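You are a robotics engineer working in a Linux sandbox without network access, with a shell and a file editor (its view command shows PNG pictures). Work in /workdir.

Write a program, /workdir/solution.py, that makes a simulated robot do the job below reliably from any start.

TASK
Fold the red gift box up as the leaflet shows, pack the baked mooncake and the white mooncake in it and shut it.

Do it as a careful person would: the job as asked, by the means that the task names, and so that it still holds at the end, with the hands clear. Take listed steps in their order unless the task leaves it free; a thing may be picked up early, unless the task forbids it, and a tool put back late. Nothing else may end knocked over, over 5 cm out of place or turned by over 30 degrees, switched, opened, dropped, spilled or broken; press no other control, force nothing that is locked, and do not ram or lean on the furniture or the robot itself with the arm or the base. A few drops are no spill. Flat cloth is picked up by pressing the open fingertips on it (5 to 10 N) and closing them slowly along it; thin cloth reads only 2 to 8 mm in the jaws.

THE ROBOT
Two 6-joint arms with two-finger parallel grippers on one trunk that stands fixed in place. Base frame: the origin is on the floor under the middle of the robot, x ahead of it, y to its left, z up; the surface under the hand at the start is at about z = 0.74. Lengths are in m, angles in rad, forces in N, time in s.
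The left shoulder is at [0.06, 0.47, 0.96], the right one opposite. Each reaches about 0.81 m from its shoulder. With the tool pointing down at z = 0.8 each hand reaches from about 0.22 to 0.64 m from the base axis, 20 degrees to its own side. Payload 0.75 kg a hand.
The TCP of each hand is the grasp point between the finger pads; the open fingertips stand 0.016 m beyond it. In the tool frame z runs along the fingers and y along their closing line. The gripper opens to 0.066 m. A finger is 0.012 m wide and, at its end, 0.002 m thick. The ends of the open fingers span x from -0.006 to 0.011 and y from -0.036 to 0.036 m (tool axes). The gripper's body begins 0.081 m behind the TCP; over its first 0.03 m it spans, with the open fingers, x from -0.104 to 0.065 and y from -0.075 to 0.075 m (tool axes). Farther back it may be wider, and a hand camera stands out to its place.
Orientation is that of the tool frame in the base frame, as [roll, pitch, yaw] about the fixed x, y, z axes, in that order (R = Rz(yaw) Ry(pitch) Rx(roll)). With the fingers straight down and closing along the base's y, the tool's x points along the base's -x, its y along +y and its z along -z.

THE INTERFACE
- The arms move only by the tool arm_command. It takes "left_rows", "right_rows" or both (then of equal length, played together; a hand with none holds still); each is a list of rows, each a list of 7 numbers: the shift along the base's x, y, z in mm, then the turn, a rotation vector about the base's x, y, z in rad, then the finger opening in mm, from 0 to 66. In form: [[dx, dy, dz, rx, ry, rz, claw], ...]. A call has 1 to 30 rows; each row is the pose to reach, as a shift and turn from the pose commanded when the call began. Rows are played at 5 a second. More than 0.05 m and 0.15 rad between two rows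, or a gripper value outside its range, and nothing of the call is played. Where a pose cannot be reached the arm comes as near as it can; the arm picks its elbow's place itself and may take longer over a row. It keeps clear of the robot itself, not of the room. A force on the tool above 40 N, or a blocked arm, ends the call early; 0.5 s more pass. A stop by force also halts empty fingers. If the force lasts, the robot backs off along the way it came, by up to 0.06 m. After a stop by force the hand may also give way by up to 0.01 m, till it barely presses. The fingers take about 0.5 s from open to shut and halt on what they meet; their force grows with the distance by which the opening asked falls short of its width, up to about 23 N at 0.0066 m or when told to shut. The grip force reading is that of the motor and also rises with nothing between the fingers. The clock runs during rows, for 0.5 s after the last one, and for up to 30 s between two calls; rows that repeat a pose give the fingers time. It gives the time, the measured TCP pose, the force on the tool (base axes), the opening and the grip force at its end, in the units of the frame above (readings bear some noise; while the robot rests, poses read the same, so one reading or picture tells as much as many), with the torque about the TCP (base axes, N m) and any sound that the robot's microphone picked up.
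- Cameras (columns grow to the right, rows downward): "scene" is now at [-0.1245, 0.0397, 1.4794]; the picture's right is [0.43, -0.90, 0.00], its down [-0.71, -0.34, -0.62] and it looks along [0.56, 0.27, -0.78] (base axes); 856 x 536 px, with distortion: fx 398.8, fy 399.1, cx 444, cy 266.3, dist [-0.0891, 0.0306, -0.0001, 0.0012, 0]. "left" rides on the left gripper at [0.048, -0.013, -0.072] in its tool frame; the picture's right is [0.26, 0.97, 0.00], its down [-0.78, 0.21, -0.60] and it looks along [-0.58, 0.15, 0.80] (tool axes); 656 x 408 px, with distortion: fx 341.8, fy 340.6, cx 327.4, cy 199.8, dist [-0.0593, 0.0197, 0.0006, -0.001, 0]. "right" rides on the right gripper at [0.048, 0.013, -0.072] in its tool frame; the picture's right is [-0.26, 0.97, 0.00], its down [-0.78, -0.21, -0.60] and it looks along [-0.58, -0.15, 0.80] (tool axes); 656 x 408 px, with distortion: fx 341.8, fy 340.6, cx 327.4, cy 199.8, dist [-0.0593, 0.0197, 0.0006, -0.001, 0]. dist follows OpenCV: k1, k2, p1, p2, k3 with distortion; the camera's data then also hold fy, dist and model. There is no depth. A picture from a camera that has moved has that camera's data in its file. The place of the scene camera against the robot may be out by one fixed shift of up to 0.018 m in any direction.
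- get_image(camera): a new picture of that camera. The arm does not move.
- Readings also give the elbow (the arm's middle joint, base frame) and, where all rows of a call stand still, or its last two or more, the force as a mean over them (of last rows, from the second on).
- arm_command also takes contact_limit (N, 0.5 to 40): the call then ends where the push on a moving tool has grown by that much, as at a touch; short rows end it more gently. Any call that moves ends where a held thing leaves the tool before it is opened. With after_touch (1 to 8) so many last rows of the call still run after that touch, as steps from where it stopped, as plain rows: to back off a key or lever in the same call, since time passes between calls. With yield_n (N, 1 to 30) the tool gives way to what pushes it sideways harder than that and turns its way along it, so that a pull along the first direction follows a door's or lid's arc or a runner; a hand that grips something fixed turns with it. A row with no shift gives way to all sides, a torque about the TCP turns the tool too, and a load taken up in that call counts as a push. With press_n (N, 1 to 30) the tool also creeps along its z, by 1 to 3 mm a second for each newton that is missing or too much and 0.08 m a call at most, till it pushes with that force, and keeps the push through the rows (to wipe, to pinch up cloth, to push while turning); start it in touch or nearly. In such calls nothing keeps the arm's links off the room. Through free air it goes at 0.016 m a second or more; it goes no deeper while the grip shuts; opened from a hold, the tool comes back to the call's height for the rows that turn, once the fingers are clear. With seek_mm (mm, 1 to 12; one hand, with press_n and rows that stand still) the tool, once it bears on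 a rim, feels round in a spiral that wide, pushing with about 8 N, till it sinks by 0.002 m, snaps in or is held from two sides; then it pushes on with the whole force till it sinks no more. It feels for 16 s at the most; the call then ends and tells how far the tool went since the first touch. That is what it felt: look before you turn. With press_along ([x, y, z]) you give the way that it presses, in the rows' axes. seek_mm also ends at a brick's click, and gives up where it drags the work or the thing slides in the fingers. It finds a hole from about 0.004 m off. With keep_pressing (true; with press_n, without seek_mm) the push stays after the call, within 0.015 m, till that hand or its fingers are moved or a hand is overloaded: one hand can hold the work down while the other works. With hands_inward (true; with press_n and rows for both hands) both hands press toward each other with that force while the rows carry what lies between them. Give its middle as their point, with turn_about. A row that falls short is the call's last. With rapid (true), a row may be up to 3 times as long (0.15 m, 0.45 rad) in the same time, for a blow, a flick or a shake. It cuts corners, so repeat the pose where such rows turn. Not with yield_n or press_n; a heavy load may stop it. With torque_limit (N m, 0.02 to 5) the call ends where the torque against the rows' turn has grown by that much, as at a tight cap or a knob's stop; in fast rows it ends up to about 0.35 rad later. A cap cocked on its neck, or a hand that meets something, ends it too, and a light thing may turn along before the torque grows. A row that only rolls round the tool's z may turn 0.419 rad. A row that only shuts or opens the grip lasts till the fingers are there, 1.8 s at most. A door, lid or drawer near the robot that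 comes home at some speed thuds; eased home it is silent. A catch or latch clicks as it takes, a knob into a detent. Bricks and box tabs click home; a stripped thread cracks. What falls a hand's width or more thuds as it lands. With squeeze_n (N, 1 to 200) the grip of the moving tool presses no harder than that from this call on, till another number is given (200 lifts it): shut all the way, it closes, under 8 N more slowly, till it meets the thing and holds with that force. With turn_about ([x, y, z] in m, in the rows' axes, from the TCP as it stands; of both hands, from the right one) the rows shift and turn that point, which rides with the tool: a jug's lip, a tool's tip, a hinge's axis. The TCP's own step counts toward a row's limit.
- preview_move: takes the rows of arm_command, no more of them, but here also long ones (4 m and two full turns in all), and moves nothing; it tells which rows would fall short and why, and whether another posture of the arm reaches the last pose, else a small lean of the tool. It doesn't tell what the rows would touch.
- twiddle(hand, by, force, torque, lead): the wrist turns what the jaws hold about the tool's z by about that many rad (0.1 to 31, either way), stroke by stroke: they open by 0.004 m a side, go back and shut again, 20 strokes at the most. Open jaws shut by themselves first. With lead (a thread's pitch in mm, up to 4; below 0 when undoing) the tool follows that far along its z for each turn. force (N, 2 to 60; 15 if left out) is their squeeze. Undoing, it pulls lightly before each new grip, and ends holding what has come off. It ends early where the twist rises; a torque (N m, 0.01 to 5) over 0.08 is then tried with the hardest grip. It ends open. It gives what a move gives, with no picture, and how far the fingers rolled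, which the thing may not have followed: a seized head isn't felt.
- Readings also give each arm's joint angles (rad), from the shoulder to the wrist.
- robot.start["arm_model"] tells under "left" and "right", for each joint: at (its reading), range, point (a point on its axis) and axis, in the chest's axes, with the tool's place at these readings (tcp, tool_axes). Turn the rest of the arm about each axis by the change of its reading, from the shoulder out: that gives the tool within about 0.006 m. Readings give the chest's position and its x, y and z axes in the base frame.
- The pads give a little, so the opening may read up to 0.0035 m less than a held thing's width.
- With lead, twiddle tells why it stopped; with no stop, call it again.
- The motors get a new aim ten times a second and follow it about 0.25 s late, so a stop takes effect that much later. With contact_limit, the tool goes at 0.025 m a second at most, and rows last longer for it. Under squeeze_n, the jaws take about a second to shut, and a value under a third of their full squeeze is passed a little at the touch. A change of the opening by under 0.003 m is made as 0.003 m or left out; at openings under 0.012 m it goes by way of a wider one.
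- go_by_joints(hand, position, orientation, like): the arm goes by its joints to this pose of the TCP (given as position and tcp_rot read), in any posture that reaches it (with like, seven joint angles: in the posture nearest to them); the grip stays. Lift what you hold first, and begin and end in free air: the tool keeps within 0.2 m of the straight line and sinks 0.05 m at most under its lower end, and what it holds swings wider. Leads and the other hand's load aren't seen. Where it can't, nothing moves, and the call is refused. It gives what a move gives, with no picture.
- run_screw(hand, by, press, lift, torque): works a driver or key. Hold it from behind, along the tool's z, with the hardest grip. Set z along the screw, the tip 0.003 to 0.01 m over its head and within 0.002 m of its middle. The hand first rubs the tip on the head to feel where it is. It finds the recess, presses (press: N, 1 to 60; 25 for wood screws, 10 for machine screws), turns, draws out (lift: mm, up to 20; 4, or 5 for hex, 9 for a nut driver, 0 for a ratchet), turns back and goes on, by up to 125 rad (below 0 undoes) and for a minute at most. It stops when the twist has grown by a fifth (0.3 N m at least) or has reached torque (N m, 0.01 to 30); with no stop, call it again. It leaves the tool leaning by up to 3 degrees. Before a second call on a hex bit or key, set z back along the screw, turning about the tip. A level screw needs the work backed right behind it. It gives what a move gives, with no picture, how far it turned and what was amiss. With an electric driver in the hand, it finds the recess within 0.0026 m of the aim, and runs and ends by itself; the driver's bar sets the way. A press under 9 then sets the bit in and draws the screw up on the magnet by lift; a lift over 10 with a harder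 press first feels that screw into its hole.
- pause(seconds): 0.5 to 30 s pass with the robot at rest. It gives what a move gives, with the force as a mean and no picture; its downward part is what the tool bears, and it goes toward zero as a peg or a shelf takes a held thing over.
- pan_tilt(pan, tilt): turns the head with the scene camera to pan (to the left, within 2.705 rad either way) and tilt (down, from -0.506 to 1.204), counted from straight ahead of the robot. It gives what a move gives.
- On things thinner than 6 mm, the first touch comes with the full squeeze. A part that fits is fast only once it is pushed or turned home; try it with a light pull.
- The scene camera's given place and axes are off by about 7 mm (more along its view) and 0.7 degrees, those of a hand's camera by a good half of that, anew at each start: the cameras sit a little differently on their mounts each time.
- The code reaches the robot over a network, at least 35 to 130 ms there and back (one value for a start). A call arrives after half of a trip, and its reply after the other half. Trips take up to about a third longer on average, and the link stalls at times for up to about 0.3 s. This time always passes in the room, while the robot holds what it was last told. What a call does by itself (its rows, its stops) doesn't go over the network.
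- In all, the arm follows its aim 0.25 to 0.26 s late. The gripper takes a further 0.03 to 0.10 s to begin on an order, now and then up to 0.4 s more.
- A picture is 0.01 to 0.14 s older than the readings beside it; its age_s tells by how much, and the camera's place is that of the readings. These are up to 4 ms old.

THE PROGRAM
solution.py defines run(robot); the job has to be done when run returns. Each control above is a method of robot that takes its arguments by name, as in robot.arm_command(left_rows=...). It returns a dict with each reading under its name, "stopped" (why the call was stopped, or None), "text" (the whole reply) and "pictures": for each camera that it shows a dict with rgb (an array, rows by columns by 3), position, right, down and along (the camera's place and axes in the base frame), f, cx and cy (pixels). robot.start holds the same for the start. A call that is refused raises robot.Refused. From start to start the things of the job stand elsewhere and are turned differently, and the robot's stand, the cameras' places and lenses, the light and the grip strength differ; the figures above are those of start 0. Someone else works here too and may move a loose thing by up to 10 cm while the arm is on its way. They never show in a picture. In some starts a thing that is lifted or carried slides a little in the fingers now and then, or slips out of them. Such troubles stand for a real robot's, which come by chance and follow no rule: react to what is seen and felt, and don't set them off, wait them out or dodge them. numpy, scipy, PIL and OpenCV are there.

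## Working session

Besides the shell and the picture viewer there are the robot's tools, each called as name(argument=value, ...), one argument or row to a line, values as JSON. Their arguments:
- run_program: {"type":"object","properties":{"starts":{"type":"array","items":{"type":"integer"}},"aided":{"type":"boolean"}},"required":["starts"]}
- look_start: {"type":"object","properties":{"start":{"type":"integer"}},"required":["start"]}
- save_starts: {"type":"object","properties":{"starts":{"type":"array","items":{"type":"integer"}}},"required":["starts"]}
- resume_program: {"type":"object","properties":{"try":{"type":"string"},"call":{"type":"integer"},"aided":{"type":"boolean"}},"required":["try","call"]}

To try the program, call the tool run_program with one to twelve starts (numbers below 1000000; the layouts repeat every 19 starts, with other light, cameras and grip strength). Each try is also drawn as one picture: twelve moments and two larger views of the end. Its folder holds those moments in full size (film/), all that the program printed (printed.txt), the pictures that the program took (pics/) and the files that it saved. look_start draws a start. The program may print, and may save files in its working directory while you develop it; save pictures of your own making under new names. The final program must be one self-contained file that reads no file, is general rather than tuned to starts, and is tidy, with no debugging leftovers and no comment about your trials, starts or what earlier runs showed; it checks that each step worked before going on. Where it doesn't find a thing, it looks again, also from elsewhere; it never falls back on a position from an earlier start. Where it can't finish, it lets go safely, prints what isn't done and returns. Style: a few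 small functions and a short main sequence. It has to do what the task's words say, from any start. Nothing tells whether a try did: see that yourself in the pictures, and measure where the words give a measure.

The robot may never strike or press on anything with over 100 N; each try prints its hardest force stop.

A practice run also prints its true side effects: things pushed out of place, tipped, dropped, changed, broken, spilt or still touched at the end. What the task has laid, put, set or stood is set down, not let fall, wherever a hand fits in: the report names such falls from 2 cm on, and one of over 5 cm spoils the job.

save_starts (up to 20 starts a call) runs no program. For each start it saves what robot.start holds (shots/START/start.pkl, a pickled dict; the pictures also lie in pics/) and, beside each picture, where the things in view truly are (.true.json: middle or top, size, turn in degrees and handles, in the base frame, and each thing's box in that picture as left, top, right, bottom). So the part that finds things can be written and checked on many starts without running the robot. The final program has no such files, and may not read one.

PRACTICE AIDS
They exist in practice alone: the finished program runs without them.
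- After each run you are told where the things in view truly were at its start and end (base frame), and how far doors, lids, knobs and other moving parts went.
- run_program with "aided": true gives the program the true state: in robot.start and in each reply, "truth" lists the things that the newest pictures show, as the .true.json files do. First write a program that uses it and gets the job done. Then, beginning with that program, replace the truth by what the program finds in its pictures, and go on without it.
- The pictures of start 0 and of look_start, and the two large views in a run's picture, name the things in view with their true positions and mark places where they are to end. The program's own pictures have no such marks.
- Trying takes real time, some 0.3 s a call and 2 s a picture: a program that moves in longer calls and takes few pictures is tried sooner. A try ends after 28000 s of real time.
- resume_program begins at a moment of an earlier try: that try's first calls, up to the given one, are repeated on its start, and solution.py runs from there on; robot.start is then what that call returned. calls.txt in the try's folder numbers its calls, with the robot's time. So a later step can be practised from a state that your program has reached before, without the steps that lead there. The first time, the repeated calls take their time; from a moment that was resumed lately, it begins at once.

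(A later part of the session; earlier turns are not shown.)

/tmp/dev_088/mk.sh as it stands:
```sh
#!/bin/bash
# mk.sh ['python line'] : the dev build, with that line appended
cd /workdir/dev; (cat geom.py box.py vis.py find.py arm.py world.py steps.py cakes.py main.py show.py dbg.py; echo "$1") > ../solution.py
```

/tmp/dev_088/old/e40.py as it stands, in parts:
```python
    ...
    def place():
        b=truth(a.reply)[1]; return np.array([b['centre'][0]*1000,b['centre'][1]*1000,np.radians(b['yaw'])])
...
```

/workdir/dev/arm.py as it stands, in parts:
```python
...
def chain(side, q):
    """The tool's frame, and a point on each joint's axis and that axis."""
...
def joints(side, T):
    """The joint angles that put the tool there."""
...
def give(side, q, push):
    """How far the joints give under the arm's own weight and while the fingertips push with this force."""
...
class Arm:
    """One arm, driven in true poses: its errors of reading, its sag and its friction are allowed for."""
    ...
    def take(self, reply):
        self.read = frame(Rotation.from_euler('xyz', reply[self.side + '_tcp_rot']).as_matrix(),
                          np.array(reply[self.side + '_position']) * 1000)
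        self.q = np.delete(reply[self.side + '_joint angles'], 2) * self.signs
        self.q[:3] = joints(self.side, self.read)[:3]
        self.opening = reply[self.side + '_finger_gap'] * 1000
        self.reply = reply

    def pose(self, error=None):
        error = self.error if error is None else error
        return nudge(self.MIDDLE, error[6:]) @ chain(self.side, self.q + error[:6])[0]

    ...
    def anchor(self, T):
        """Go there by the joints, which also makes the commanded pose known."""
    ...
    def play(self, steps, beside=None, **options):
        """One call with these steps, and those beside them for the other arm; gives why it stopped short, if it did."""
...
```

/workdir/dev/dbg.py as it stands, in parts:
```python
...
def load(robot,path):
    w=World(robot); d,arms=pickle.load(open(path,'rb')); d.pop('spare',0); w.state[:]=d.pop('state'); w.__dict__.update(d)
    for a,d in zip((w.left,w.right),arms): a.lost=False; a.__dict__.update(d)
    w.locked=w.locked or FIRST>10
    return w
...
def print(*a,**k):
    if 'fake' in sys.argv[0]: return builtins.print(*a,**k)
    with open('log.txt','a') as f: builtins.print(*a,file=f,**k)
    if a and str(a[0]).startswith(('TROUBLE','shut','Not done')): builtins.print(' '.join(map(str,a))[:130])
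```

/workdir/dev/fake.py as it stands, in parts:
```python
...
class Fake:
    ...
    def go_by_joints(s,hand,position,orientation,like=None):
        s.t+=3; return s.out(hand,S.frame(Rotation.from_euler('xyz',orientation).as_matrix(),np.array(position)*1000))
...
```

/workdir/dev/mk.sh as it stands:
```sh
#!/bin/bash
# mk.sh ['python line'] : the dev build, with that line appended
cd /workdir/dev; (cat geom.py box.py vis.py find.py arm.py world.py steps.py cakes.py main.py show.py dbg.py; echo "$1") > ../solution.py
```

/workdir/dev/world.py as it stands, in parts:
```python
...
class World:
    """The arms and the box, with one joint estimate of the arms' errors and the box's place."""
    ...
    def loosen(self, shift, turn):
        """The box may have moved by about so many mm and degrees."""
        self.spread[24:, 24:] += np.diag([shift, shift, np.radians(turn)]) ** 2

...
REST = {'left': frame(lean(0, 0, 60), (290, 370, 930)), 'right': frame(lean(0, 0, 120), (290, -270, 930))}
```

View /workdir/runs/095_start2/film.png

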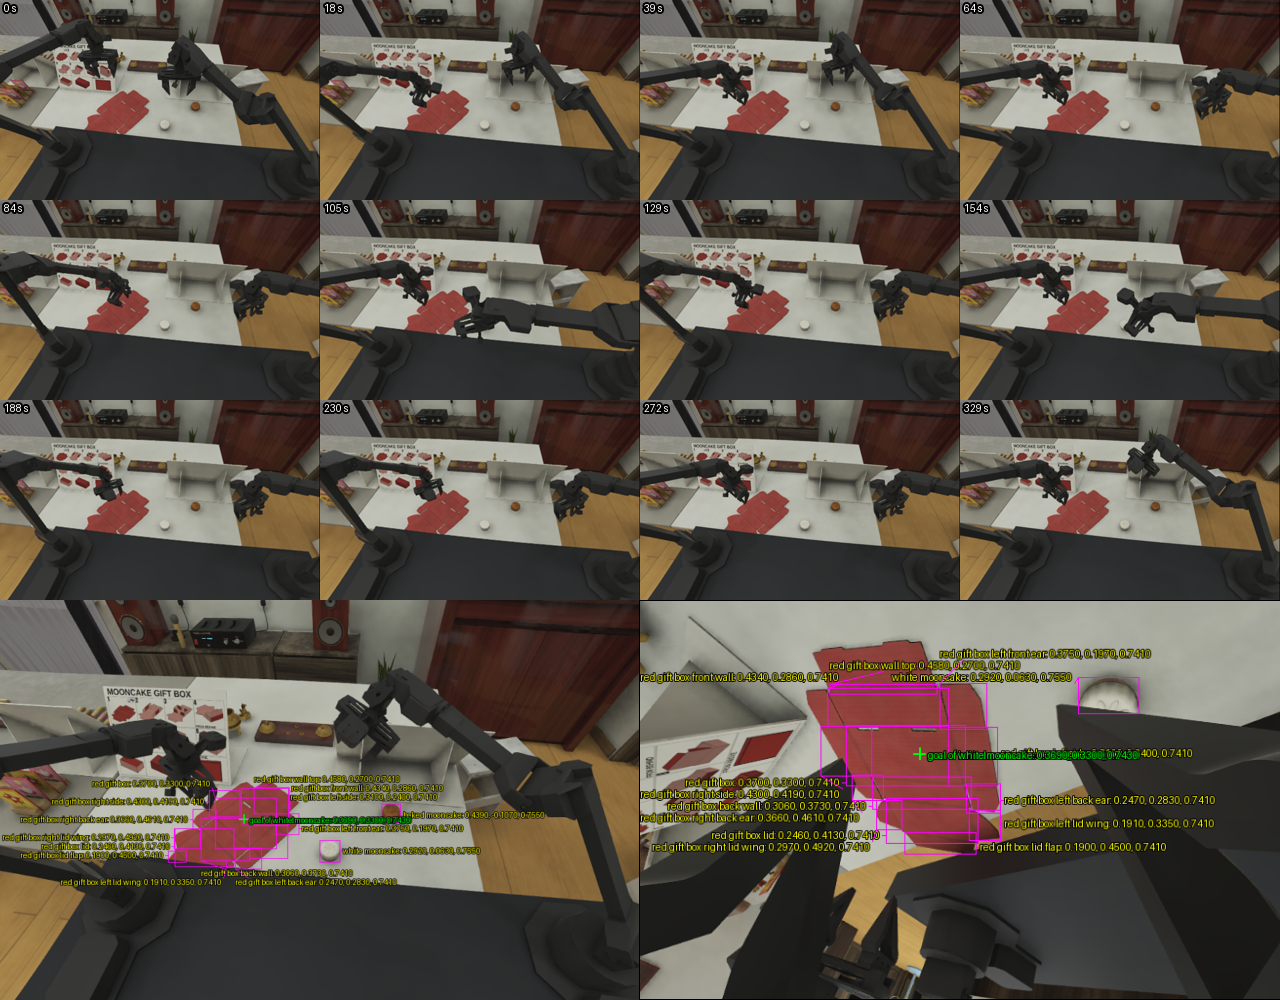

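```bash
cd /workdir; cat > /tmp/extra.py <<'E'
LAST=0
_arr=Arm.arrive
def arr(self):
    qc=joints(self.side,self.command); qr=joints(self.side,self.read)
    np.set_printoptions(precision=2)
    print('  A',self.side,self.aim[:3,3].round(),'q',np.degrees(qr).round(),'r-c',np.degrees(qr-qc),'pred',np.degrees(give(self.side,qc,np.zeros(3))-self.lead),'miss',(self.pose()-self.aim)[:3,3].round(),'F',self.reply[self.side+'_wrist_force'])
    _arr(self)
    qc=joints(self.side,self.command); qr=joints(self.side,self.read)
    print('    after','r-c',np.degrees(qr-qc),'miss',(self.pose()-self.aim)[:3,3].round(),'err',np.degrees(self.error[:6]),self.error[6:9])
Arm.arrive=arr
OTHER_PLACES=OTHER_PLACES[:1]
E
dev/mk.sh "$(cat /tmp/extra.py)"
```

```text
(no output)
```

run_program(
  starts=[2],
  aided=true,
)

```text
start 2: the program ran to its end; ended at 62 s after 36 calls; force stops 0; side effects: none; picture: runs/096_start2/film.png
truly, at the start (base frame, m): red gift box middle [0.37, 0.33, 0.741], turned 56.0 degrees; baked mooncake middle [0.439, -0.107, 0.755], turned -16.0 degrees; red gift box inside top [0.369, 0.33, 0.743], turned 56.0 degrees; white mooncake middle [0.292, 0.063, 0.755], turned -56.0 degrees; red gift box back wall middle [0.306, 0.373, 0.741], turned to -0.0 degrees (shut 90.0, open 0.0); red gift box left side middle [0.31, 0.24, 0.741], turned to -0.0 degrees (shut 90.0, open 0.0); red gift box left back ear middle [0.247, 0.283, 0.741], turned to 0.0 degrees (shut 90.0, open 0.0); red gift box front wall middle [0.434, 0.286, 0.741], turned to -0.0 degrees (shut 90.0, open 0.0); red gift box left front ear middle [0.375, 0.197, 0.741], turned to -0.0 degrees (shut 90.0, open 0.0); red gift box lid middle [0.246, 0.413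, 0.741], turned to -0.0 degrees (shut 90.0, open 0.0); red gift box wall top middle [0.458, 0.27, 0.741], turned to -0.0 degrees (shut 90.0, open 0.0); red gift box right side middle [0.43, 0.419, 0.741], turned to -0.0 degrees (shut 90.0, open 0.0); red gift box left lid wing middle [0.191, 0.335, 0.741], turned to 0.0 degrees (shut 90.0, open 0.0); red gift box right back ear middle [0.366, 0.461, 0.741], turned to 0.0 degrees (shut 90.0, open 0.0); red gift box inner wall middle [0.482, 0.255, 0.741], turned to -0.0 degrees (shut 90.0, open 0.0); red gift box right front ear middle [0.494, 0.375, 0.741], turned to -0.0 degrees (shut 90.0, open 0.0)
truly, at the end (base frame, m): red gift box middle [0.37, 0.33, 0.741], turned 56.0 degrees; baked mooncake middle [0.439, -0.107, 0.755], turned -16.0 degrees; red gift box inside top [0.369, 0.33, 0.743], turned 56.0 degrees; white mooncake middle [0.292, 0.063, 0.755], turned -56.0 degrees; red gift box back wall middle [0.306, 0.373, 0.741], turned to -0.0 degrees (shut 90.0, open 0.0); red gift box lid middle [0.246, 0.413, 0.741], turned to -0.0 degrees (shut 90.0, open 0.0); red gift box left back ear middle [0.247, 0.283, 0.741], turned to 0.0 degrees (shut 90.0, open 0.0); red gift box left lid wing middle [0.191, 0.335, 0.741], turned to 0.0 degrees (shut 90.0, open 0.0); red gift box right back ear middle [0.366, 0.461, 0.741], turned to 0.0 degrees (shut 90.0, open 0.0); red gift box right lid wing middle [0.297, 0.492, 0.741], turned to 0.0 degrees (shut 90.0, open 0.0); red gift box lid flap middle [0.19, 0.45, 0.741], turned to -0.0 degrees (shut 90.0, open 0.0); red gift box left side middle [0.31, 0.24, 0.741], turned to -0.0 degrees (shut 90.0, open 0.0); red gift box right side middle [0.43, 0.419, 0.741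], turned to -0.0 degrees (shut 90.0, open 0.0); red gift box front wall middle [0.434, 0.286, 0.741], turned to -0.0 degrees (shut 90.0, open 0.0); red gift box wall top middle [0.458, 0.27, 0.741], turned to -0.0 degrees (shut 90.0, open 0.0); red gift box left front ear middle [0.375, 0.197, 0.741], turned to -0.0 degrees (shut 90.0, open 0.0)
truly, parts that move: red gift box back wall turns from 90 (shut) to 0 (open) degrees: -0 at the start, -0 to -0 on the way, -0 at the end; red gift box left side turns from 90 (shut) to 0 (open) degrees: -0 at the start, -0 to -0 on the way, -0 at the end; red gift box left back ear turns from 90 (shut) to 0 (open) degrees: 0 at the start, 0 to 0 on the way, 0 at the end; red gift box front wall turns from 90 (shut) to 0 (open) degrees: -0 at the start, -0 to -0 on the way, -0 at the end; red gift box left front ear turns from 90 (shut) to 0 (open) degrees: -0 at the start, -0 to -0 on the way, -0 at the end; red gift box lid turns from 90 (shut) to 0 (open) degrees: -0 at the start, -0 to -0 on the way, -0 at the end; red gift box wall top turns from 90 (shut) to 0 (open) degrees: -0 at the start, -0 to -0 on the way, -0 at the end; red gift box right side turns from 90 (shut) to 0 (open) degrees: -0 at the start, -0 to -0 on the way, -0 at the end
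TROUBLE get_bearings () the right arm stopped short: stopped in row 11 (right hand): the arm was blocked; the commanded pose is no
Not done (the right arm stopped short: stopped in row 11 (right hand): the arm was blocked; the commanded pose is now the measured
```

```bash
cd /workdir; cut -c1-220 runs/096_start2/log.txt
```

```text
== 0 get_bearings t=6 cpu 1 wall 6
search ['1.00 360 330 56', '0.85 305 365 -124']
cake True 0.98 0.43
cake False 0.88 0.39
survey [  1. 360. 330.   1.] {'baked': array([ 430.2, -114.4,  740. ]), 'white': array([280.7,  58.3, 740. ])}
  A left [271. 357. 900.] q [-29. -16. 140.   1.  52.   1.] r-c [-0.08  1.09 -0.31  0.11  0.45 -0.  ] pred [ 0.28  1.    0.07 -0.12  0.18  0.23] miss [ 1. -1.  1.] F [3.4, -0.6, -0.4]
    after r-c [-0.08  1.09 -0.31  0.11  0.45 -0.  ] miss [ 1. -1.  1.] err [0. 0. 0. 0. 0. 0.] [0. 0. 0.]
mount left [ 2.95 -0.45  2.69]
  A left [314. 342. 845.] q [-27.   0. 136.   5.  40.   4.] r-c [-0.19  0.26  0.47 -0.12  0.31 -0.23] pred [-0.28  0.01  0.88  0.1   0.18 -0.22] miss [ 2. -1.  0.] F [-3.7, 1.3, 0.9]
    after r-c [-0.19  0.26  0.47 -0.12  0.31 -0.23] miss [ 2. -1.  0.] err [ 0.01 -0.09  0.01 -4.73 -0.82 -0.91] [-1.17  1.1  -0.2 ]
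  A left [323. 295. 847.] q [-35.   5. 129.   7.  42. -65.] r-c [ 0.15  0.24  0.8   0.11 -0.15  0.13] pred [ 0.28  0.09  0.89 -0.18 -0.07  0.22] miss [ 0. -0. -1.] F [-3.2, 3.2, 0.6]
    after r-c [ 0.15  0.24  0.8   0.11 -0.15  0.13] miss [ 0. -0. -1.] err [ 0.04  0.26  0.13 -4.72 -1.29 -0.31] [-1.25  1.24  1.41]
  A left [350. 374. 846.] q [-18.   3. 131.   4.  41.  71.] r-c [-0.36  0.98  0.18  0.01  0.17 -0.35] pred [-0.28  1.21 -0.01  0.14  0.16 -0.22] miss [-1. -0.  0.] F [1.9, -1.5, -0.4]
    after r-c [-0.36  0.98  0.18  0.01  0.17 -0.35] miss [-1. -0.  0.] err [ 0.09  0.26  0.43 -4.94 -1.26  1.06] [-0.85  1.37  3.29]
  A left [368. 280. 851.] q [ -32.   12.  118.    6.   46. -124.] r-c [ 0.29  0.42  0.62 -0.11  0.18  0.45] pred [ 0.28  0.21  0.9  -0.18 -0.11  0.22] miss [ 1. -0. -0.] F [-3.8, 2.6, 1.1]
    after r-c [ 0.29  0.42  0.62 -0.11  0.18  0.45] miss [ 1. -0. -0.] err [ 0.05  0.36  0.66 -4.92 -1.24  0.99] [-0.57  1.19  6.19]
  A left [395. 359. 851.] q [-18.  10. 120.   5.  45. 131.] r-c [-0.23  1.16  0.24  0.07 -0.22 -0.22] pred [-0.28  1.36  0.    0.12  0.12 -0.23] miss [-0.  0.  0.] F [3.1, -1.6, -1.0]
    after r-c [-0.23  1.16  0.24  0.07 -0.22 -0.22] miss [-0.  0.  0.] err [-0.22  0.16  0.56 -5.1  -0.87  1.18] [-0.48  1.48  4.92]
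calib left [True, True, True, True, True] [-0.23  0.32  0.59 -4.99 -0.88  1.15] [-0.44  1.39  6.53] [362.89 320.78] 54.6  box [370. 330. 741.] 56 t0
  A left [290. 370. 930.] q [-24. -13. 130.   5.  64.   4.] r-c [ 0.09  1.19 -0.01 -0.1  -0.14  0.24] pred [ 0.28  1.07  0.09 -0.15 -0.08  0.24] miss [ 0. -1. -0.] F [4.5, -0.1, 0.2]
    after r-c [ 0.09  1.19 -0.01 -0.1  -0.14  0.24] miss [ 0. -1. -0.] err [-0.23  0.32  0.59 -4.99 -0.88  1.15] [-0.44  1.39  6.53]
  A right [281.  68. 917.] q [ 67.  58.  20.   0.  94. -21.] r-c [ -0.17  29.07 -59.02  -1.18  54.22   2.64] pred [-0.28  0.62  1.07 -0.14  0.31  0.21] miss [-2. -7. 13.] F [3.9, 8.7, 3.9]
   arrive right [-1.82 -6.82 13.32] [0. 0. 0.] False
    after r-c [  0.14  29.84 -59.72  -1.03  53.35   2.37] miss [-1. -4. 13.] err [-0. -0. -0. -0. -0. -0.] [-0. -0. -0.]
mount right [-2.98  1.54  2.89]
  A right [291.  79. 913.] q [ 67.  58.  20.   0.  93. -21.] r-c [  1.19  25.77 -53.87  -1.08  43.69   2.97] pred [ 0.28  0.65  1.06 -0.14  0.04  0.21] miss [-6.  7. 18.] F [2.7, 6.8, 5.0]
   arrive right [-5.75  7.13 18.1 ] [0. 0. 0.] False
    after r-c [  0.92  26.36 -54.32  -0.96  43.8    2.74] miss [-6.  7. 18.] err [ 0.16 -0.21 -0.33  0.42 -6.85 -0.37] [-2.12 -2.19 -2.95]
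  A right [189. 166. 939.] q [80. 59. 20. -6. 84. 48.] r-c [ -0.5   14.24 -26.16   1.19  18.87  -3.85] pred [-0.28  0.8   1.08  0.21  0.03 -0.2 ] miss [ -1. -19. -11.] F [1.5, 8.2, 4.7]
   arrive right [ -1.18 -19.37 -10.76] [0. 0. 0.] False
    after r-c [ -0.2   14.68 -26.32   0.98  18.77  -3.6 ] miss [ -2. -20. -11.] err [ 0.24 -0.24 -0.36  0.43 -6.74 -0.14] [-2.1  -2.45 -3.3 ]
  A right [ 434.   42. 1016.] q [ 51.  52.  21.   8.  88. -96.] r-c [  0.27   8.96 -13.19  -0.46   8.74   2.31] pred [ 0.28  0.76  1.06 -0.24  0.    0.19] miss [-17. -20. -23.] F [-7.3, -6.7, -7.9]
   arrive right [-17.08 -19.86 -23.29] [0. 0. 0.] False
    after r-c [ -0.03   9.33 -13.66  -0.27   8.71   1.5 ] miss [-17. -20. -21.] err [-0.16 -0.74 -1.16 -0.11 -5.25 -1.48] [ -2.91   1.7  -12.63]
calib right [True, True, True] [-0.2  -0.59 -1.98  0.51 -5.05 -1.48] [ -1.22  -0.03 -14.98] [365.15 323.93] 55.5  box [370. 330. 741.] 56 t0
   STOP right stopped in row 11 (right hand): the arm was blocked; the commanded pose is now the measure [array([297.6, 380.8, 930.7]), array([392.8, -61.2, 939.9])]
TROUBLE get_bearings () the right arm stopped short: stopped in row 11 (right hand): the arm was blocked; the commanded pose is now the measured one |  box [370. 330. 741.] 56 t0
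Not done (the right arm stopped short: stopped in row 11 (right hand): the arm was blocked; the commanded pose is now the measured one): get_bearings, lay_out, lift_edge top, crease side+, crease side-, fold_ear fear+, f
```

```bash
cd /workdir; grep -h "calib right" runs/089_start2/printed.txt runs/095_start*/log.txt | cut -c1-150; cat > /tmp/extra.py <<'E'
def run(robot):
    w=World(robot)
    for a in w.arms: a.anchor(REST[a.side])
    w.place[:]=363,321,np.radians(54.4); w.loosen(3,1)
    a=w.right
    T=chain('right',np.radians([67,29,79,1,40,-24]))[0]
    steps=a.steps([(T,66)],40)
    for k in range(0,len(steps),2):
        a.play(steps[k:k+2])
        print(k,'qc',np.degrees(joints('right',a.command)).round(),'qr',np.degrees(joints('right',a.read)).round(),np.degrees(a.reply['right_joint angles']).round(),a.reply['right_elbow'],a.reply['right_wrist_force'],a.reply['text'].split('\n')[0][:300])
    print(a.reply['text'])
    a.anchor(T); print(a.reply['text'])
    print(robot.start['arm_model']['right'])
E
dev/mk.sh "$(cat /tmp/extra.py)"
```

```text
calib right [True, True, True] [-0.4 -0.4  0.1  0.4  2.  -1.9] [-2.9  0.1 -0.6] [366.9 325. ] 55.6  box [370. 330. 741.] 56 t0
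calib right [True, True, True, True, True] [-0.5 -0.2  0.2  0.4  1.8 -1.9] [-1.9 -0.5 -0.2] [365.1  51.4] 2.5  box [370.  56. 741.] 3 t0
calib right [True, True, True] [-0.9 -0.4 -0.1  4.1  3.2 -0.7] [9.4 0.9 0.7] [379.1 248.1] 144.1  box [384. 244. 741.] 144 t0
calib right [True, True, True, True, True] [-0.7 -0.  -0.3  4.1  3.3 -0.5] [11.6  0.3  3.9] [391.7  75.1] 3.3  box [394.  70. 741.] 3 t0
calib right [True] [-0.3  0.   0.1  1.   2.4 -4.6] [ 4.  -0.2  1. ] [562.7 346.6] 70.9  box [569. 347. 741.] 71 t0
calib right [True, True, True, True, True] [-0.3  0.6  0.1  0.8  2.3 -4.4] [2.1 0.7 6.9] [412.3  53.7] 2.4  box [419.  53. 741.] 3 t0
calib right [True, True, True] [-0.1  0.2 -0.7 -0.1  2.8 -0.4] [ 1.5  1.2 -1.5] [396.3 250.8] -84.8  box [400. 252. 741.] -85 t0
calib right [True, True, True, True, True] [-0.4  0.1 -0.   0.   2.3 -0.8] [0.4 2.7 0.5] [405.3  46.6] 2.0  box [410.  48. 741.] 2 t0
calib right [True, True, True, True] [-0.  -0.1 -0.5 -0.2  0.4 -2.3] [-5.9  2.8 -1.4] [417.3 168.9] -73.6  box [422. 168. 741.] -74 t0
calib right [True, True, True, True, True] [ 0.4 -0.2  0.  -0.5 -0.1 -1.8] [-3.6  2.2 -0.7] [403.9  48.3] -2.0  box [409.  46. 742.] -2 t0
calib right [True, True, True] [-0.6 -0.5  0.5  2.2  0.7 -2.8] [4.5 2.5 1.2] [415.  248.5] 156.4  box [415. 246. 741.] 156 t0
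calib right [True, True, True, True, True] [-0.4 -0.   0.4  1.8  0.3 -2. ] [5.4 1.3 4.9] [404.7  16.8] 3.4  box [403.  15. 741.] 3 t0
calib right [True, True] [ 0.8 -0.1 -0.2 -3.   2.4 -3.8] [-1.4  4.  -1. ] [493.5 281.7] -74.1  box [500. 284. 741.] -74 t0
calib right [True, True, True, True, True] [ 0.8  0.1 -0.3 -3.1  2.2 -3.8] [-2.7  3.3 -2.3] [408.1  51.2] -2.2  box [415.  52. 742.] -2 t0
calib right [True, True, True] [-0.6 -0.1 -0.5  3.1  0.7 -1. ] [-0.9 -2.7 -1.3] [408.6 256.4] 141.1  box [414. 255. 741.] 141 t0
calib right [True, True, True, True, True] [-0.4  0.1  0.1  3.4  0.1 -1.4] [ 2.1 -1.7  3.6] [370.   52.2] 2.7  box [376.  50. 741.] 2 t0
calib right [True, True, True] [-0.4 -0.6 -2.8  1.  -4.7 -1.4] [ -0.7  -1.  -19. ] [365.  324.6] 55.3  box [370. 330. 741.] 56 t0
calib right [True, True, True] [-0.1 -0.5 -0.6  1.2  0.3  4. ] [-0.6  1.3 -2. ] [427.5 228.4] -101.3  box [429. 227. 741.] -102 t0
calib right [True, True, True, True, True] [ 0.  -0.6 -0.3  1.1  0.2  4.1] [ 1.4  2.3 -1.7] [403.2  47. ] -0.1  box [402.  44. 741.] -1 t0
calib right [True, True, True] [ 0.3 -0.2 -0.2  1.1 -1.3  0.2] [ 2.3  2.3 -2.5] [439.8 210.7] -11.0  box [441. 205. 741.] -12 t0
calib right [True, True, True, True, True] [ 0.5 -0.1  0.3  0.7 -1.7  0.9] [3.2 3.1 1.7] [406.7  50.9] -0.3  box [406.  45. 742.] -1 t0
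calib right [True, True, True] [ 0.1 -0.5  0.2  0.5 -0.2 -0.7] [ 3.3  4.6 -2.1] [394.9 263.9] 78.6  box [396. 261. 741.] 78 t0
calib right [True, True, True, True, True] [ 0.1  0.1  0.1  0.3 -0.6 -0.5] [2.9 3.9 2.6] [408.2  53.1] 1.0  box [407.  49. 742.] 1 t0
calib right [True] [-0.  -0.  -0.2  1.2  1.3 -4.3] [4.6 2.8 1.9] [461.7 359.3] -104.8  box [469. 355. 741.] -105 t0
calib right [True, True, True, True, True] [ 0.1  0.2 -0.2  0.2  1.7 -3.4] [2.6 3.9 4.8] [407.7  50.3] -0.9  box [410.  48. 742.] -1 t0
```

run_program(
  starts=[2],
)

```text
start 2: the program ran to its end; ended at 12 s after 9 calls; force stops 0; side effects: none; picture: runs/097_start2/film.png
truly, at the start (base frame, m): red gift box middle [0.37, 0.33, 0.741], turned 56.0 degrees; baked mooncake middle [0.439, -0.107, 0.755], turned -16.0 degrees; red gift box inside top [0.369, 0.33, 0.743], turned 56.0 degrees; white mooncake middle [0.292, 0.063, 0.755], turned -56.0 degrees; red gift box back wall middle [0.306, 0.373, 0.741], turned to -0.0 degrees (shut 90.0, open 0.0); red gift box left side middle [0.31, 0.24, 0.741], turned to -0.0 degrees (shut 90.0, open 0.0); red gift box left back ear middle [0.247, 0.283, 0.741], turned to 0.0 degrees (shut 90.0, open 0.0); red gift box front wall middle [0.434, 0.286, 0.741], turned to -0.0 degrees (shut 90.0, open 0.0); red gift box left front ear middle [0.375, 0.197, 0.741], turned to -0.0 degrees (shut 90.0, open 0.0); red gift box lid middle [0.246, 0.413, 0.741], turned to -0.0 degrees (shut 90.0, open 0.0); red gift box wall top middle [0.458, 0.27, 0.741], turned to -0.0 degrees (shut 90.0, open 0.0); red gift box right side middle [0.43, 0.419, 0.741], turned to -0.0 degrees (shut 90.0, open 0.0); red gift box left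 lid wing middle [0.191, 0.335, 0.741], turned to 0.0 degrees (shut 90.0, open 0.0); red gift box right back ear middle [0.366, 0.461, 0.741], turned to 0.0 degrees (shut 90.0, open 0.0); red gift box inner wall middle [0.482, 0.255, 0.741], turned to -0.0 degrees (shut 90.0, open 0.0); red gift box right front ear middle [0.494, 0.375, 0.741], turned to -0.0 degrees (shut 90.0, open 0.0)
truly, at the end (base frame, m): red gift box middle [0.37, 0.33, 0.741], turned 56.0 degrees; baked mooncake middle [0.439, -0.107, 0.755], turned -16.0 degrees; red gift box inside top [0.369, 0.33, 0.743], turned 56.0 degrees; white mooncake middle [0.292, 0.063, 0.755], turned -56.0 degrees; red gift box back wall middle [0.306, 0.373, 0.741], turned to -0.0 degrees (shut 90.0, open 0.0); red gift box lid middle [0.246, 0.413, 0.741], turned to -0.0 degrees (shut 90.0, open 0.0); red gift box left back ear middle [0.247, 0.283, 0.741], turned to 0.0 degrees (shut 90.0, open 0.0); red gift box left lid wing middle [0.191, 0.335, 0.741], turned to 0.0 degrees (shut 90.0, open 0.0); red gift box right back ear middle [0.366, 0.461, 0.741], turned to 0.0 degrees (shut 90.0, open 0.0); red gift box left side middle [0.31, 0.24, 0.741], turned to -0.0 degrees (shut 90.0, open 0.0); red gift box right lid wing middle [0.297, 0.492, 0.741], turned to 0.0 degrees (shut 90.0, open 0.0); red gift box lid flap middle [0.19, 0.45, 0.741], turned to -0.0 degrees (shut 90.0, open 0.0); red gift box left front ear middle [0.375, 0.197, 0.741], turned to -0.0 degrees (shut 90.0, open 0.0); red gift box right side middle [0.43, 0.419, 0.741], turned to -0.0 degrees (shut 90.0, open 0.0); red gift box front wall middle [0.434, 0.286, 0.741], turned to -0.0 degrees (shut 90.0, open 0.0); red gift box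 wall top middle [0.458, 0.27, 0.741], turned to -0.0 degrees (shut 90.0, open 0.0)
truly, parts that move: red gift box back wall turns from 90 (shut) to 0 (open) degrees: -0 at the start, -0 to -0 on the way, -0 at the end; red gift box left side turns from 90 (shut) to 0 (open) degrees: -0 at the start, -0 to -0 on the way, -0 at the end; red gift box left back ear turns from 90 (shut) to 0 (open) degrees: 0 at the start, 0 to 0 on the way, 0 at the end; red gift box front wall turns from 90 (shut) to 0 (open) degrees: -0 at the start, -0 to -0 on the way, -0 at the end; red gift box left front ear turns from 90 (shut) to 0 (open) degrees: -0 at the start, -0 to -0 on the way, -0 at the end; red gift box lid turns from 90 (shut) to 0 (open) degrees: -0 at the start, -0 to -0 on the way, -0 at the end; red gift box wall top turns from 90 (shut) to 0 (open) degrees: -0 at the start, -0 to -0 on the way, -0 at the end; red gift box right side turns from 90 (shut) to 0 (open) degrees: -0 at the start, -0 to -0 on the way, -0 at the end
```

```bash
cd /workdir; cut -c1-700 runs/097_start2/log.txt | head -70
```

```text
   STOP right stopped in row 2 (right hand): the arm was blocked; the commanded pose is now the measured [array([291.9, 369. , 930.3]), array([421.6, -87.4, 933.8])]
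0 qc [ 47.  59.  19.  -1. 118.  10.] qr [ 47.  59.  19.  -1. 118.  10.] [ 47.  67.   0.   3.  -1. 126.  10.] [0.2651, -0.2521, 1.0231] [-7.3, -6.5, -5.3] time_s: 5.9
   STOP right out of reach [array([292. , 369. , 930.3]), array([421.5, -87.4, 933.8])]
2 qc [ 47.  59.  19.  -1. 118.  10.] qr [ 47.  59.  19.  -1. 118.  10.] [ 47.  67.   0.   3.  -1. 126.  10.] [0.2651, -0.2521, 1.0231] [-5.3, -6.7, -6.5] time_s: 6.7
   STOP right out of reach [array([292. , 369. , 930.3]), array([421.5, -87.4, 934. ])]
4 qc [ 47.  59.  19.  -1. 118.  10.] qr [ 47.  59.  19.  -1. 118.  10.] [ 47.  67.   0.   3.  -1. 126.  10.] [0.2651, -0.2521, 1.0231] [-6.0, -6.9, -5.6] time_s: 7.5
   STOP right out of reach [array([292. , 369. , 930.3]), array([421.5, -87.4, 934.1])]
6 qc [ 47.  59.  19.  -1. 118.  10.] qr [ 47.  59.  19.  -1. 118.  10.] [ 47.  67.   0.   3.  -1. 126.  10.] [0.2651, -0.2521, 1.0231] [-4.5, -5.7, -5.0] time_s: 8.3
   STOP right out of reach [array([292. , 369. , 930.3]), array([421.5, -87.4, 934.2])]
8 qc [ 47.  59.  19.  -1. 118.  10.] qr [ 47.  59.  19.  -1. 118.  10.] [ 47.  67.   0.   3.  -1. 126.  10.] [0.2649, -0.252, 1.0239] [-4.4, -6.2, -5.1] time_s: 9.0
   STOP right out of reach [array([292. , 369. , 930.3]), array([421.5, -87.4, 934.3])]
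10 qc [ 47.  59.  19.  -1. 118.  10.] qr [ 47.  59.  19.  -1. 118.  10.] [ 47.  67.   0.   3.  -1. 126.  10.] [0.2649, -0.252, 1.0239] [-5.3, -5.4, -4.9] time_s: 9.8
time_s: 9.8
left_position: [0.292, 0.369, 0.9303]
left_tcp_rot: [3.14, -0.002, 2.623]
left_wrist_force: [0.1, 0.1, -0.1]
left_ft_torque: [0.01, 0.05, 0.06]
left_finger_gap: 0.066
left_gripper_force: 0.1
left_joint angles: [0.412, -0.243, 0.0, 2.283, -0.003, 1.105, -0.105]
left_elbow: [0.047, 0.476, 1.266]
right_position: [0.4215, -0.0874, 0.9343]
right_tcp_rot: [-3.081, -0.271, -2.513]
right_wrist_force: [-5.3, -5.4, -4.9]
right_ft_torque: [-0.04, 0.01, 0.0]
right_finger_gap: 0.066
right_gripper_force: 0.0
right_joint angles: [0.817, 1.166, 0.0, 0.056, -0.012, 2.197, 0.175]
right_elbow: [0.2649, -0.252, 1.0239]
right hand out of reach, approached as far as the arm can: row 1 (row 1: joint 3, 5 at its end (1 is at the shoulder); short by 0.023 m and 0.14 rad)
right joints allow a turn about the tool's z of: [0.0, 0.0]
chest position: [0.0, 0.0001, 0.9599]
chest axes: [[1.0, 0.0, 0.0], [0.0, 1.0, 0.0], [0.0, 0.0, 1.0]]
head pan, tilt: [0.106, 0.892]
stops so far: 1
time_s: 12.3
left_position: [0.292, 0.369, 0.9303]
left_tcp_rot: [3.14, -0.002, 2.623]
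left_wrist_force: [-0.1, -0.2, 0.9]
left_ft_torque: [-0.01, 0.07, -0.02]
left_finger_gap: 0.066
left_gripper_force: 0.0
left_joint angles: [0.414, -0.243, 0.0, 2.283, -0.003, 1.103, -0.105]
left_elbow: [0.047, 0.476, 1.266]
right_position: [0.3085, 0.1046, 0.9438]
right_tcp_rot: [-3.058, 0.232, -1.571]
right_wrist_force: [2.3, 6.4, 3.2]
right_ft_torque: [-0.06, 0.0, -0.1]
right_finger_gap: 0.066
right_gripper_force: 0.0
right_joint angles: [1.157, 1.155, 0.0, 0.038, 0.016, 1.703, -0.4]
right_elbow: [0.1801, -0.1972, 1.0271]
chest position: [0.0, 0.0001, 0.9599]
chest axes: [[1.0, 0.0, 0.0], [0.0, 1.0, 0.0], [0.0, 0.0, 1.0]]
head pan, tilt: [0.106, 0.892]
stops so far: 1
{'at': [1.13028, 0.90949, 0.0, 0.17191, 0.00105, 2.08043, 1.12102], 'range': [[-3.05433, 3.05433], [-1.81514, 1.22173], [0.0, 0.0], [0.03491, 3.10669], [-3.05433, 3.05433], [-1.8326, 2.19911], [-3.05433, 3.05433]], 'point': [[0.06, -0.47, -0.0481], [0.06, -0.47, 0.0], [0.06, -0.47, 0.0], [0.1766, -0.2228, 0.1372], [0.2518, -0.0631, 0.2313], [0.2895, 0.0167, 0.2783], [0.2885, 0.0149, 0.1735]], 'axis': [[0.0, 0.0, 1.0], [-0.9045, 0.4264, 0.0], [0.0, 0.0, 0.0], [-0.9045, 0.4264, 0.0], [0.3764, 0.7984, 0.4701], [-0.9047, 0.426, 0.001], [-0.0095, -0.0179, -0.9998]], 'slides': [False, False, False, False, False, False, False], 'tcp': [0.2876, 0.0132, 0.0786], 'tool_axes': [[-0.9999, -0.009, 0.0089
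```

```bash
cd /workdir; head -8 runs/089_start2/calls.txt; head -12 runs/097_start2/calls.txt; for d in runs/095_start*; do echo $d $(head -2 $d/calls.txt); done; python3 - <<'E'
import pickle,numpy as np
for s in range(19):
    d=pickle.load(open(f'/workdir/shots/{s}/start.pkl','rb')); print(s,d['right_position'],d['right_joint angles'],d['left_position'],d['left_joint angles'])
E
```

```text
1 1.5 s go_by_joints
2 4.4 s go_by_joints
3 5.5 s pause
4 5.5 s get_image
5 9.7 s arm_command
6 9.7 s get_image
7 11.4 s arm_command
8 11.4 s get_image
1 1.5 s go_by_joints
2 4.4 s go_by_joints
3 5.9 s arm_command
4 6.7 s arm_command
5 7.5 s arm_command
6 8.3 s arm_command
7 9.0 s arm_command
8 9.8 s arm_command
9 12.3 s go_by_joints
runs/095_start11 1 1.6 s go_by_joints 2 3.6 s go_by_joints
runs/095_start13 1 1.4 s go_by_joints 2 3.9 s go_by_joints
runs/095_start14 1 1.4 s go_by_joints 2 3.5 s go_by_joints
runs/095_start15 1 1.7 s go_by_joints 2 3.3 s go_by_joints
runs/095_start17 1 1.6 s go_by_joints 2 3.3 s go_by_joints
runs/095_start18 1 1.6 s go_by_joints 2 3.5 s go_by_joints
runs/095_start19 1 1.5 s go_by_joints 2 3.6 s go_by_joints
runs/095_start2 1 1.5 s go_by_joints 2 4.4 s go_by_joints
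runs/095_start3 1 1.5 s go_by_joints 2 3.6 s go_by_joints
runs/095_start35 1 1.8 s go_by_joints 2 3.7 s go_by_joints
runs/095_start6 1 1.5 s go_by_joints 2 4.0 s go_by_joints
runs/095_start7 1 1.3 s go_by_joints 2 3.2 s go_by_joints
0 [0.2876, -0.0139, 1.0614] [1.108, 0.667, 0.0, 0.555, 0.0, 1.943, 1.1] [0.4237, 0.4233, 1.0372] [0.127, 0.04, 0.0, 1.599, 0.002, 1.524, 0.127]
1 [0.3501, -0.0217, 0.9633] [0.997, 0.702, 0.0, 0.827, 0.0, 1.637, 0.986] [0.4171, 0.3961, 1.0229] [0.204, 0.037, 0.0, 1.651, 0.0, 1.473, 0.202]
2 [0.2875, 0.0131, 1.0386] [1.131, 0.909, 0.0, 0.171, 0.002, 2.08, 1.121] [0.3359, 0.3186, 1.0621] [0.503, -0.134, 0.0, 1.717, 0.0, 1.578, 0.499]
3 [0.3854, -0.6282, 1.0047] [-0.452, 0.042, 0.0, 1.705, -0.002, 1.422, -0.45] [0.3743, 0.3072, 1.019] [0.478, 0.003, 0.0, 1.703, 0.0, 1.454, 0.476]
4 [0.3507, -0.0136, 0.9758] [1.004, 0.75, 0.0, 0.696, 0.002, 1.719, 0.993] [0.335, 0.2492, 0.9972] [0.675, 0.012, 0.0, 1.768, 0.002, 1.382, 0.672]
5 [0.2838, 0.0309, 0.9406] [1.15, 0.784, 0.0, 0.752, 0.0, 1.63, 1.141] [0.3091, 0.4485, 0.9723] [0.086, -0.3, 0.0, 2.183, 0.0, 1.276, 0.084]
6 [0.2861, 0.0199, 0.9946] [1.138, 0.761, 0.0, 0.616, 0.002, 1.789, 1.127] [0.3279, 0.341, 1.0677] [0.449, -0.19, 0.0, 1.756, 0.0, 1.597, 0.447]
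7 [0.4033, -0.5793, 0.9346] [-0.307, 0.103, 0.0, 1.871, -0.002, 1.196, -0.305] [0.2893, 0.3863, 1.0353] [0.351, -0.367, 0.0, 2.025, 0.0, 1.497, 0.347]
8 [0.3515, 0.0103, 0.9685] [1.026, 0.939, 0.0, 0.365, 0.002, 1.862, 1.016] [0.3772, 0.4451, 1.0411] [0.079, -0.119, 0.0, 1.77, 0.0, 1.511, 0.077]
9 [0.344, -0.0746, 0.9941] [0.948, 0.48, 0.0, 1.108, 0.0, 1.576, 0.941] [0.4599, 0.3492, 0.9686] [0.295, 0.244, 0.0, 1.557, -0.002, 1.363, 0.293]
10 [0.3502, -0.033, 1.0059] [0.984, 0.67, 0.0, 0.742, 0.0, 1.754, 0.976] [0.3493, 0.2294, 1.0029] [0.695, 0.086, 0.0, 1.658, -0.002, 1.419, 0.693]
11 [0.343, -0.0795, 1.0184] [0.942, 0.461, 0.0, 1.058, 0.0, 1.646, 0.937] [0.3318, 0.2557, 1.0586] [0.668, -0.031, 0.0, 1.613, 0.0, 1.581, 0.665]
12 [0.3938, -0.6105, 0.9965] [-0.398, 0.047, 0.0, 1.728, -0.002, 1.395, -0.394] [0.3804, 0.339, 1.0148] [0.387, -0.017, 0.0, 1.745, 0.002, 1.436, 0.384]
13 [0.2875, -0.0082, 1.0538] [1.112, 0.688, 0.0, 0.545, 0.002, 1.932, 1.105] [0.3871, 0.3663, 1.0084] [0.307, -0.024, 0.0, 1.775, 0.0, 1.414, 0.304]
14 [0.3859, -0.6261, 0.9888] [-0.445, 0.052, 0.0, 1.749, -0.003, 1.37, -0.445] [0.3606, 0.2922, 1.0029] [0.534, -0.003, 0.0, 1.766, 0.0, 1.398, 0.531]
15 [0.3883, -0.1495, 0.9431] [0.773, 0.4, 0.0, 1.407, 0.0, 1.356, 0.768] [0.3885, 0.2594, 1.0286] [0.571, 0.12, 0.0, 1.525, 0.0, 1.518, 0.567]
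16 [0.2763, -0.0835, 1.0555] [1.059, 0.312, 0.0, 1.166, 0.002, 1.688, 1.052] [0.3136, 0.1647, 1.0444] [0.878, 0.141, 0.0, 1.445, 0.0, 1.576, 0.874]
17 [0.338, -0.1005, 0.9771] [0.927, 0.389, 0.0, 1.309, 0.0, 1.464, 0.92] [0.3666, 0.307, 1.0596] [0.489, -0.026, 0.0, 1.604, 0.0, 1.585, 0.487]
18 [0.3997, -0.5928, 0.9594] [-0.347, 0.075, 0.0, 1.82, 0.0, 1.272, -0.346] [0.3856, 0.3951, 1.0576] [0.227, -0.073, 0.0, 1.667, -0.002, 1.566, 0.227]
```

View /workdir/runs/097_start2/film.png

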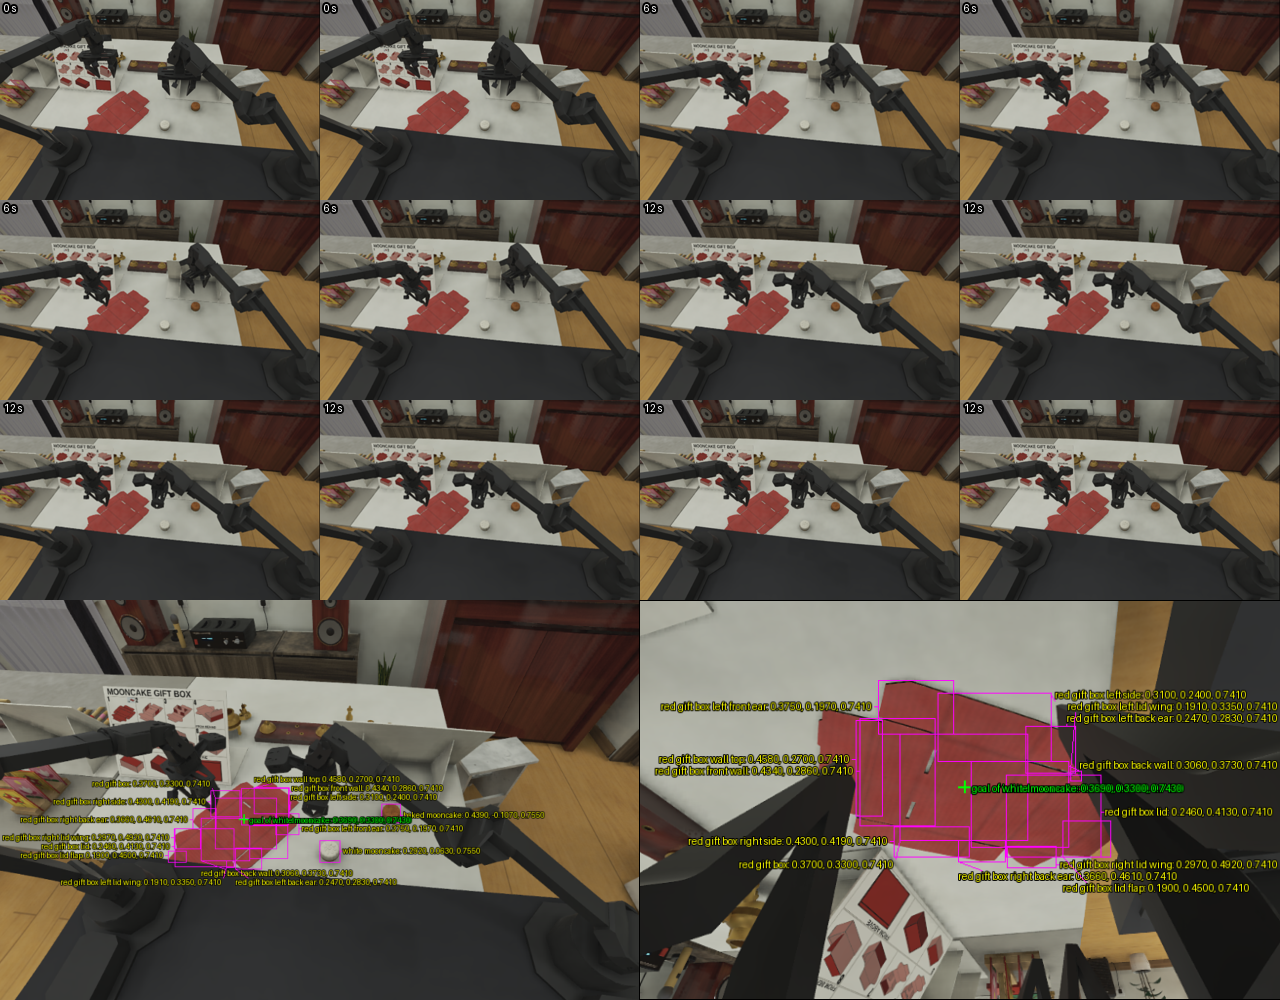

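```bash
cd /workdir; cat > /tmp/extra.py <<'E'
def show(a,tag):
    print(tag,a.read[:3,3].round(),np.degrees(a.reply['right_joint angles']).round(1),a.reply['stopped'],[l for l in a.reply['text'].split('\n') if not re.match(r'(left|right|chest|head|time)[_ ]\w*( \w+)?:',l)])
def run(robot):
    w=World(robot); a=w.right
    show(a,'start')
    steps=a.steps([(REST['right'],66)],25)
    for k in range(0,len(steps),3):
        a.play(steps[k:k+3]); show(a,k)
    a.anchor(REST['right']); show(a,'anchor')
    a.anchor(REST['right']); show(a,'anchor')
    a.take(robot.go_by_joints(hand='right',position=[0.29,-0.27,0.93],orientation=list(Rotation.from_matrix(REST['right'][:3,:3]).as_euler('xyz')))); show(a,'nolike')
E
dev/mk.sh "$(cat /tmp/extra.py)"
```

```text
(no output)
```

run_program(
  starts=[2],
  aided=true,
)

```text
start 2: the program ran to its end; ended at 10 s after 8 calls; force stops 0; side effects: none; picture: runs/098_start2/film.png
truly, at the start (base frame, m): red gift box middle [0.37, 0.33, 0.741], turned 56.0 degrees; baked mooncake middle [0.439, -0.107, 0.755], turned -16.0 degrees; red gift box inside top [0.369, 0.33, 0.743], turned 56.0 degrees; white mooncake middle [0.292, 0.063, 0.755], turned -56.0 degrees; red gift box back wall middle [0.306, 0.373, 0.741], turned to -0.0 degrees (shut 90.0, open 0.0); red gift box left side middle [0.31, 0.24, 0.741], turned to -0.0 degrees (shut 90.0, open 0.0); red gift box left back ear middle [0.247, 0.283, 0.741], turned to 0.0 degrees (shut 90.0, open 0.0); red gift box front wall middle [0.434, 0.286, 0.741], turned to -0.0 degrees (shut 90.0, open 0.0); red gift box left front ear middle [0.375, 0.197, 0.741], turned to -0.0 degrees (shut 90.0, open 0.0); red gift box lid middle [0.246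, 0.413, 0.741], turned to -0.0 degrees (shut 90.0, open 0.0); red gift box wall top middle [0.458, 0.27, 0.741], turned to -0.0 degrees (shut 90.0, open 0.0); red gift box right side middle [0.43, 0.419, 0.741], turned to -0.0 degrees (shut 90.0, open 0.0); red gift box left lid wing middle [0.191, 0.335, 0.741], turned to 0.0 degrees (shut 90.0, open 0.0); red gift box right back ear middle [0.366, 0.461, 0.741], turned to 0.0 degrees (shut 90.0, open 0.0); red gift box inner wall middle [0.482, 0.255, 0.741], turned to -0.0 degrees (shut 90.0, open 0.0); red gift box right front ear middle [0.494, 0.375, 0.741], turned to -0.0 degrees (shut 90.0, open 0.0)
truly, at the end (base frame, m): red gift box middle [0.37, 0.33, 0.741], turned 56.0 degrees; baked mooncake middle [0.439, -0.107, 0.755], turned -16.0 degrees; red gift box inside top [0.369, 0.33, 0.743], turned 56.0 degrees; white mooncake middle [0.292, 0.063, 0.755], turned -56.0 degrees; altar set leaflet middle [0.591, -0.13, 0.873], turned 90.0 degrees; red gift box back wall middle [0.306, 0.373, 0.741], turned to -0.0 degrees (shut 90.0, open 0.0); red gift box left side middle [0.31, 0.24, 0.741], turned to -0.0 degrees (shut 90.0, open 0.0); red gift box left back ear middle [0.247, 0.283, 0.741], turned to 0.0 degrees (shut 90.0, open 0.0); red gift box front wall middle [0.434, 0.286, 0.741], turned to -0.0 degrees (shut 90.0, open 0.0); red gift box left front ear middle [0.375, 0.197, 0.741], turned to -0.0 degrees (shut 90.0, open 0.0); red gift box lid middle [0.246, 0.413, 0.741], turned to -0.0 degrees (shut 90.0, open 0.0); red gift box wall top middle [0.458, 0.27, 0.741], turned to -0.0 degrees (shut 90.0, open 0.0); red gift box right side middle [0.43, 0.419, 0.741], turned to -0.0 degrees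 (shut 90.0, open 0.0); red gift box left lid wing middle [0.191, 0.335, 0.741], turned to 0.0 degrees (shut 90.0, open 0.0); red gift box right back ear middle [0.366, 0.461, 0.741], turned to 0.0 degrees (shut 90.0, open 0.0); red gift box inner wall middle [0.482, 0.255, 0.741], turned to -0.0 degrees (shut 90.0, open 0.0)
truly, parts that move: red gift box back wall turns from 90 (shut) to 0 (open) degrees: -0 at the start, -0 to -0 on the way, -0 at the end; red gift box left side turns from 90 (shut) to 0 (open) degrees: -0 at the start, -0 to -0 on the way, -0 at the end; red gift box left back ear turns from 90 (shut) to 0 (open) degrees: 0 at the start, 0 to 0 on the way, 0 at the end; red gift box front wall turns from 90 (shut) to 0 (open) degrees: -0 at the start, -0 to -0 on the way, -0 at the end; red gift box left front ear turns from 90 (shut) to 0 (open) degrees: -0 at the start, -0 to -0 on the way, -0 at the end; red gift box lid turns from 90 (shut) to 0 (open) degrees: -0 at the start, -0 to -0 on the way, -0 at the end; red gift box wall top turns from 90 (shut) to 0 (open) degrees: -0 at the start, -0 to -0 on the way, -0 at the end; red gift box right side turns from 90 (shut) to 0 (open) degrees: -0 at the start, -0 to -0 on the way, -0 at the end
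```

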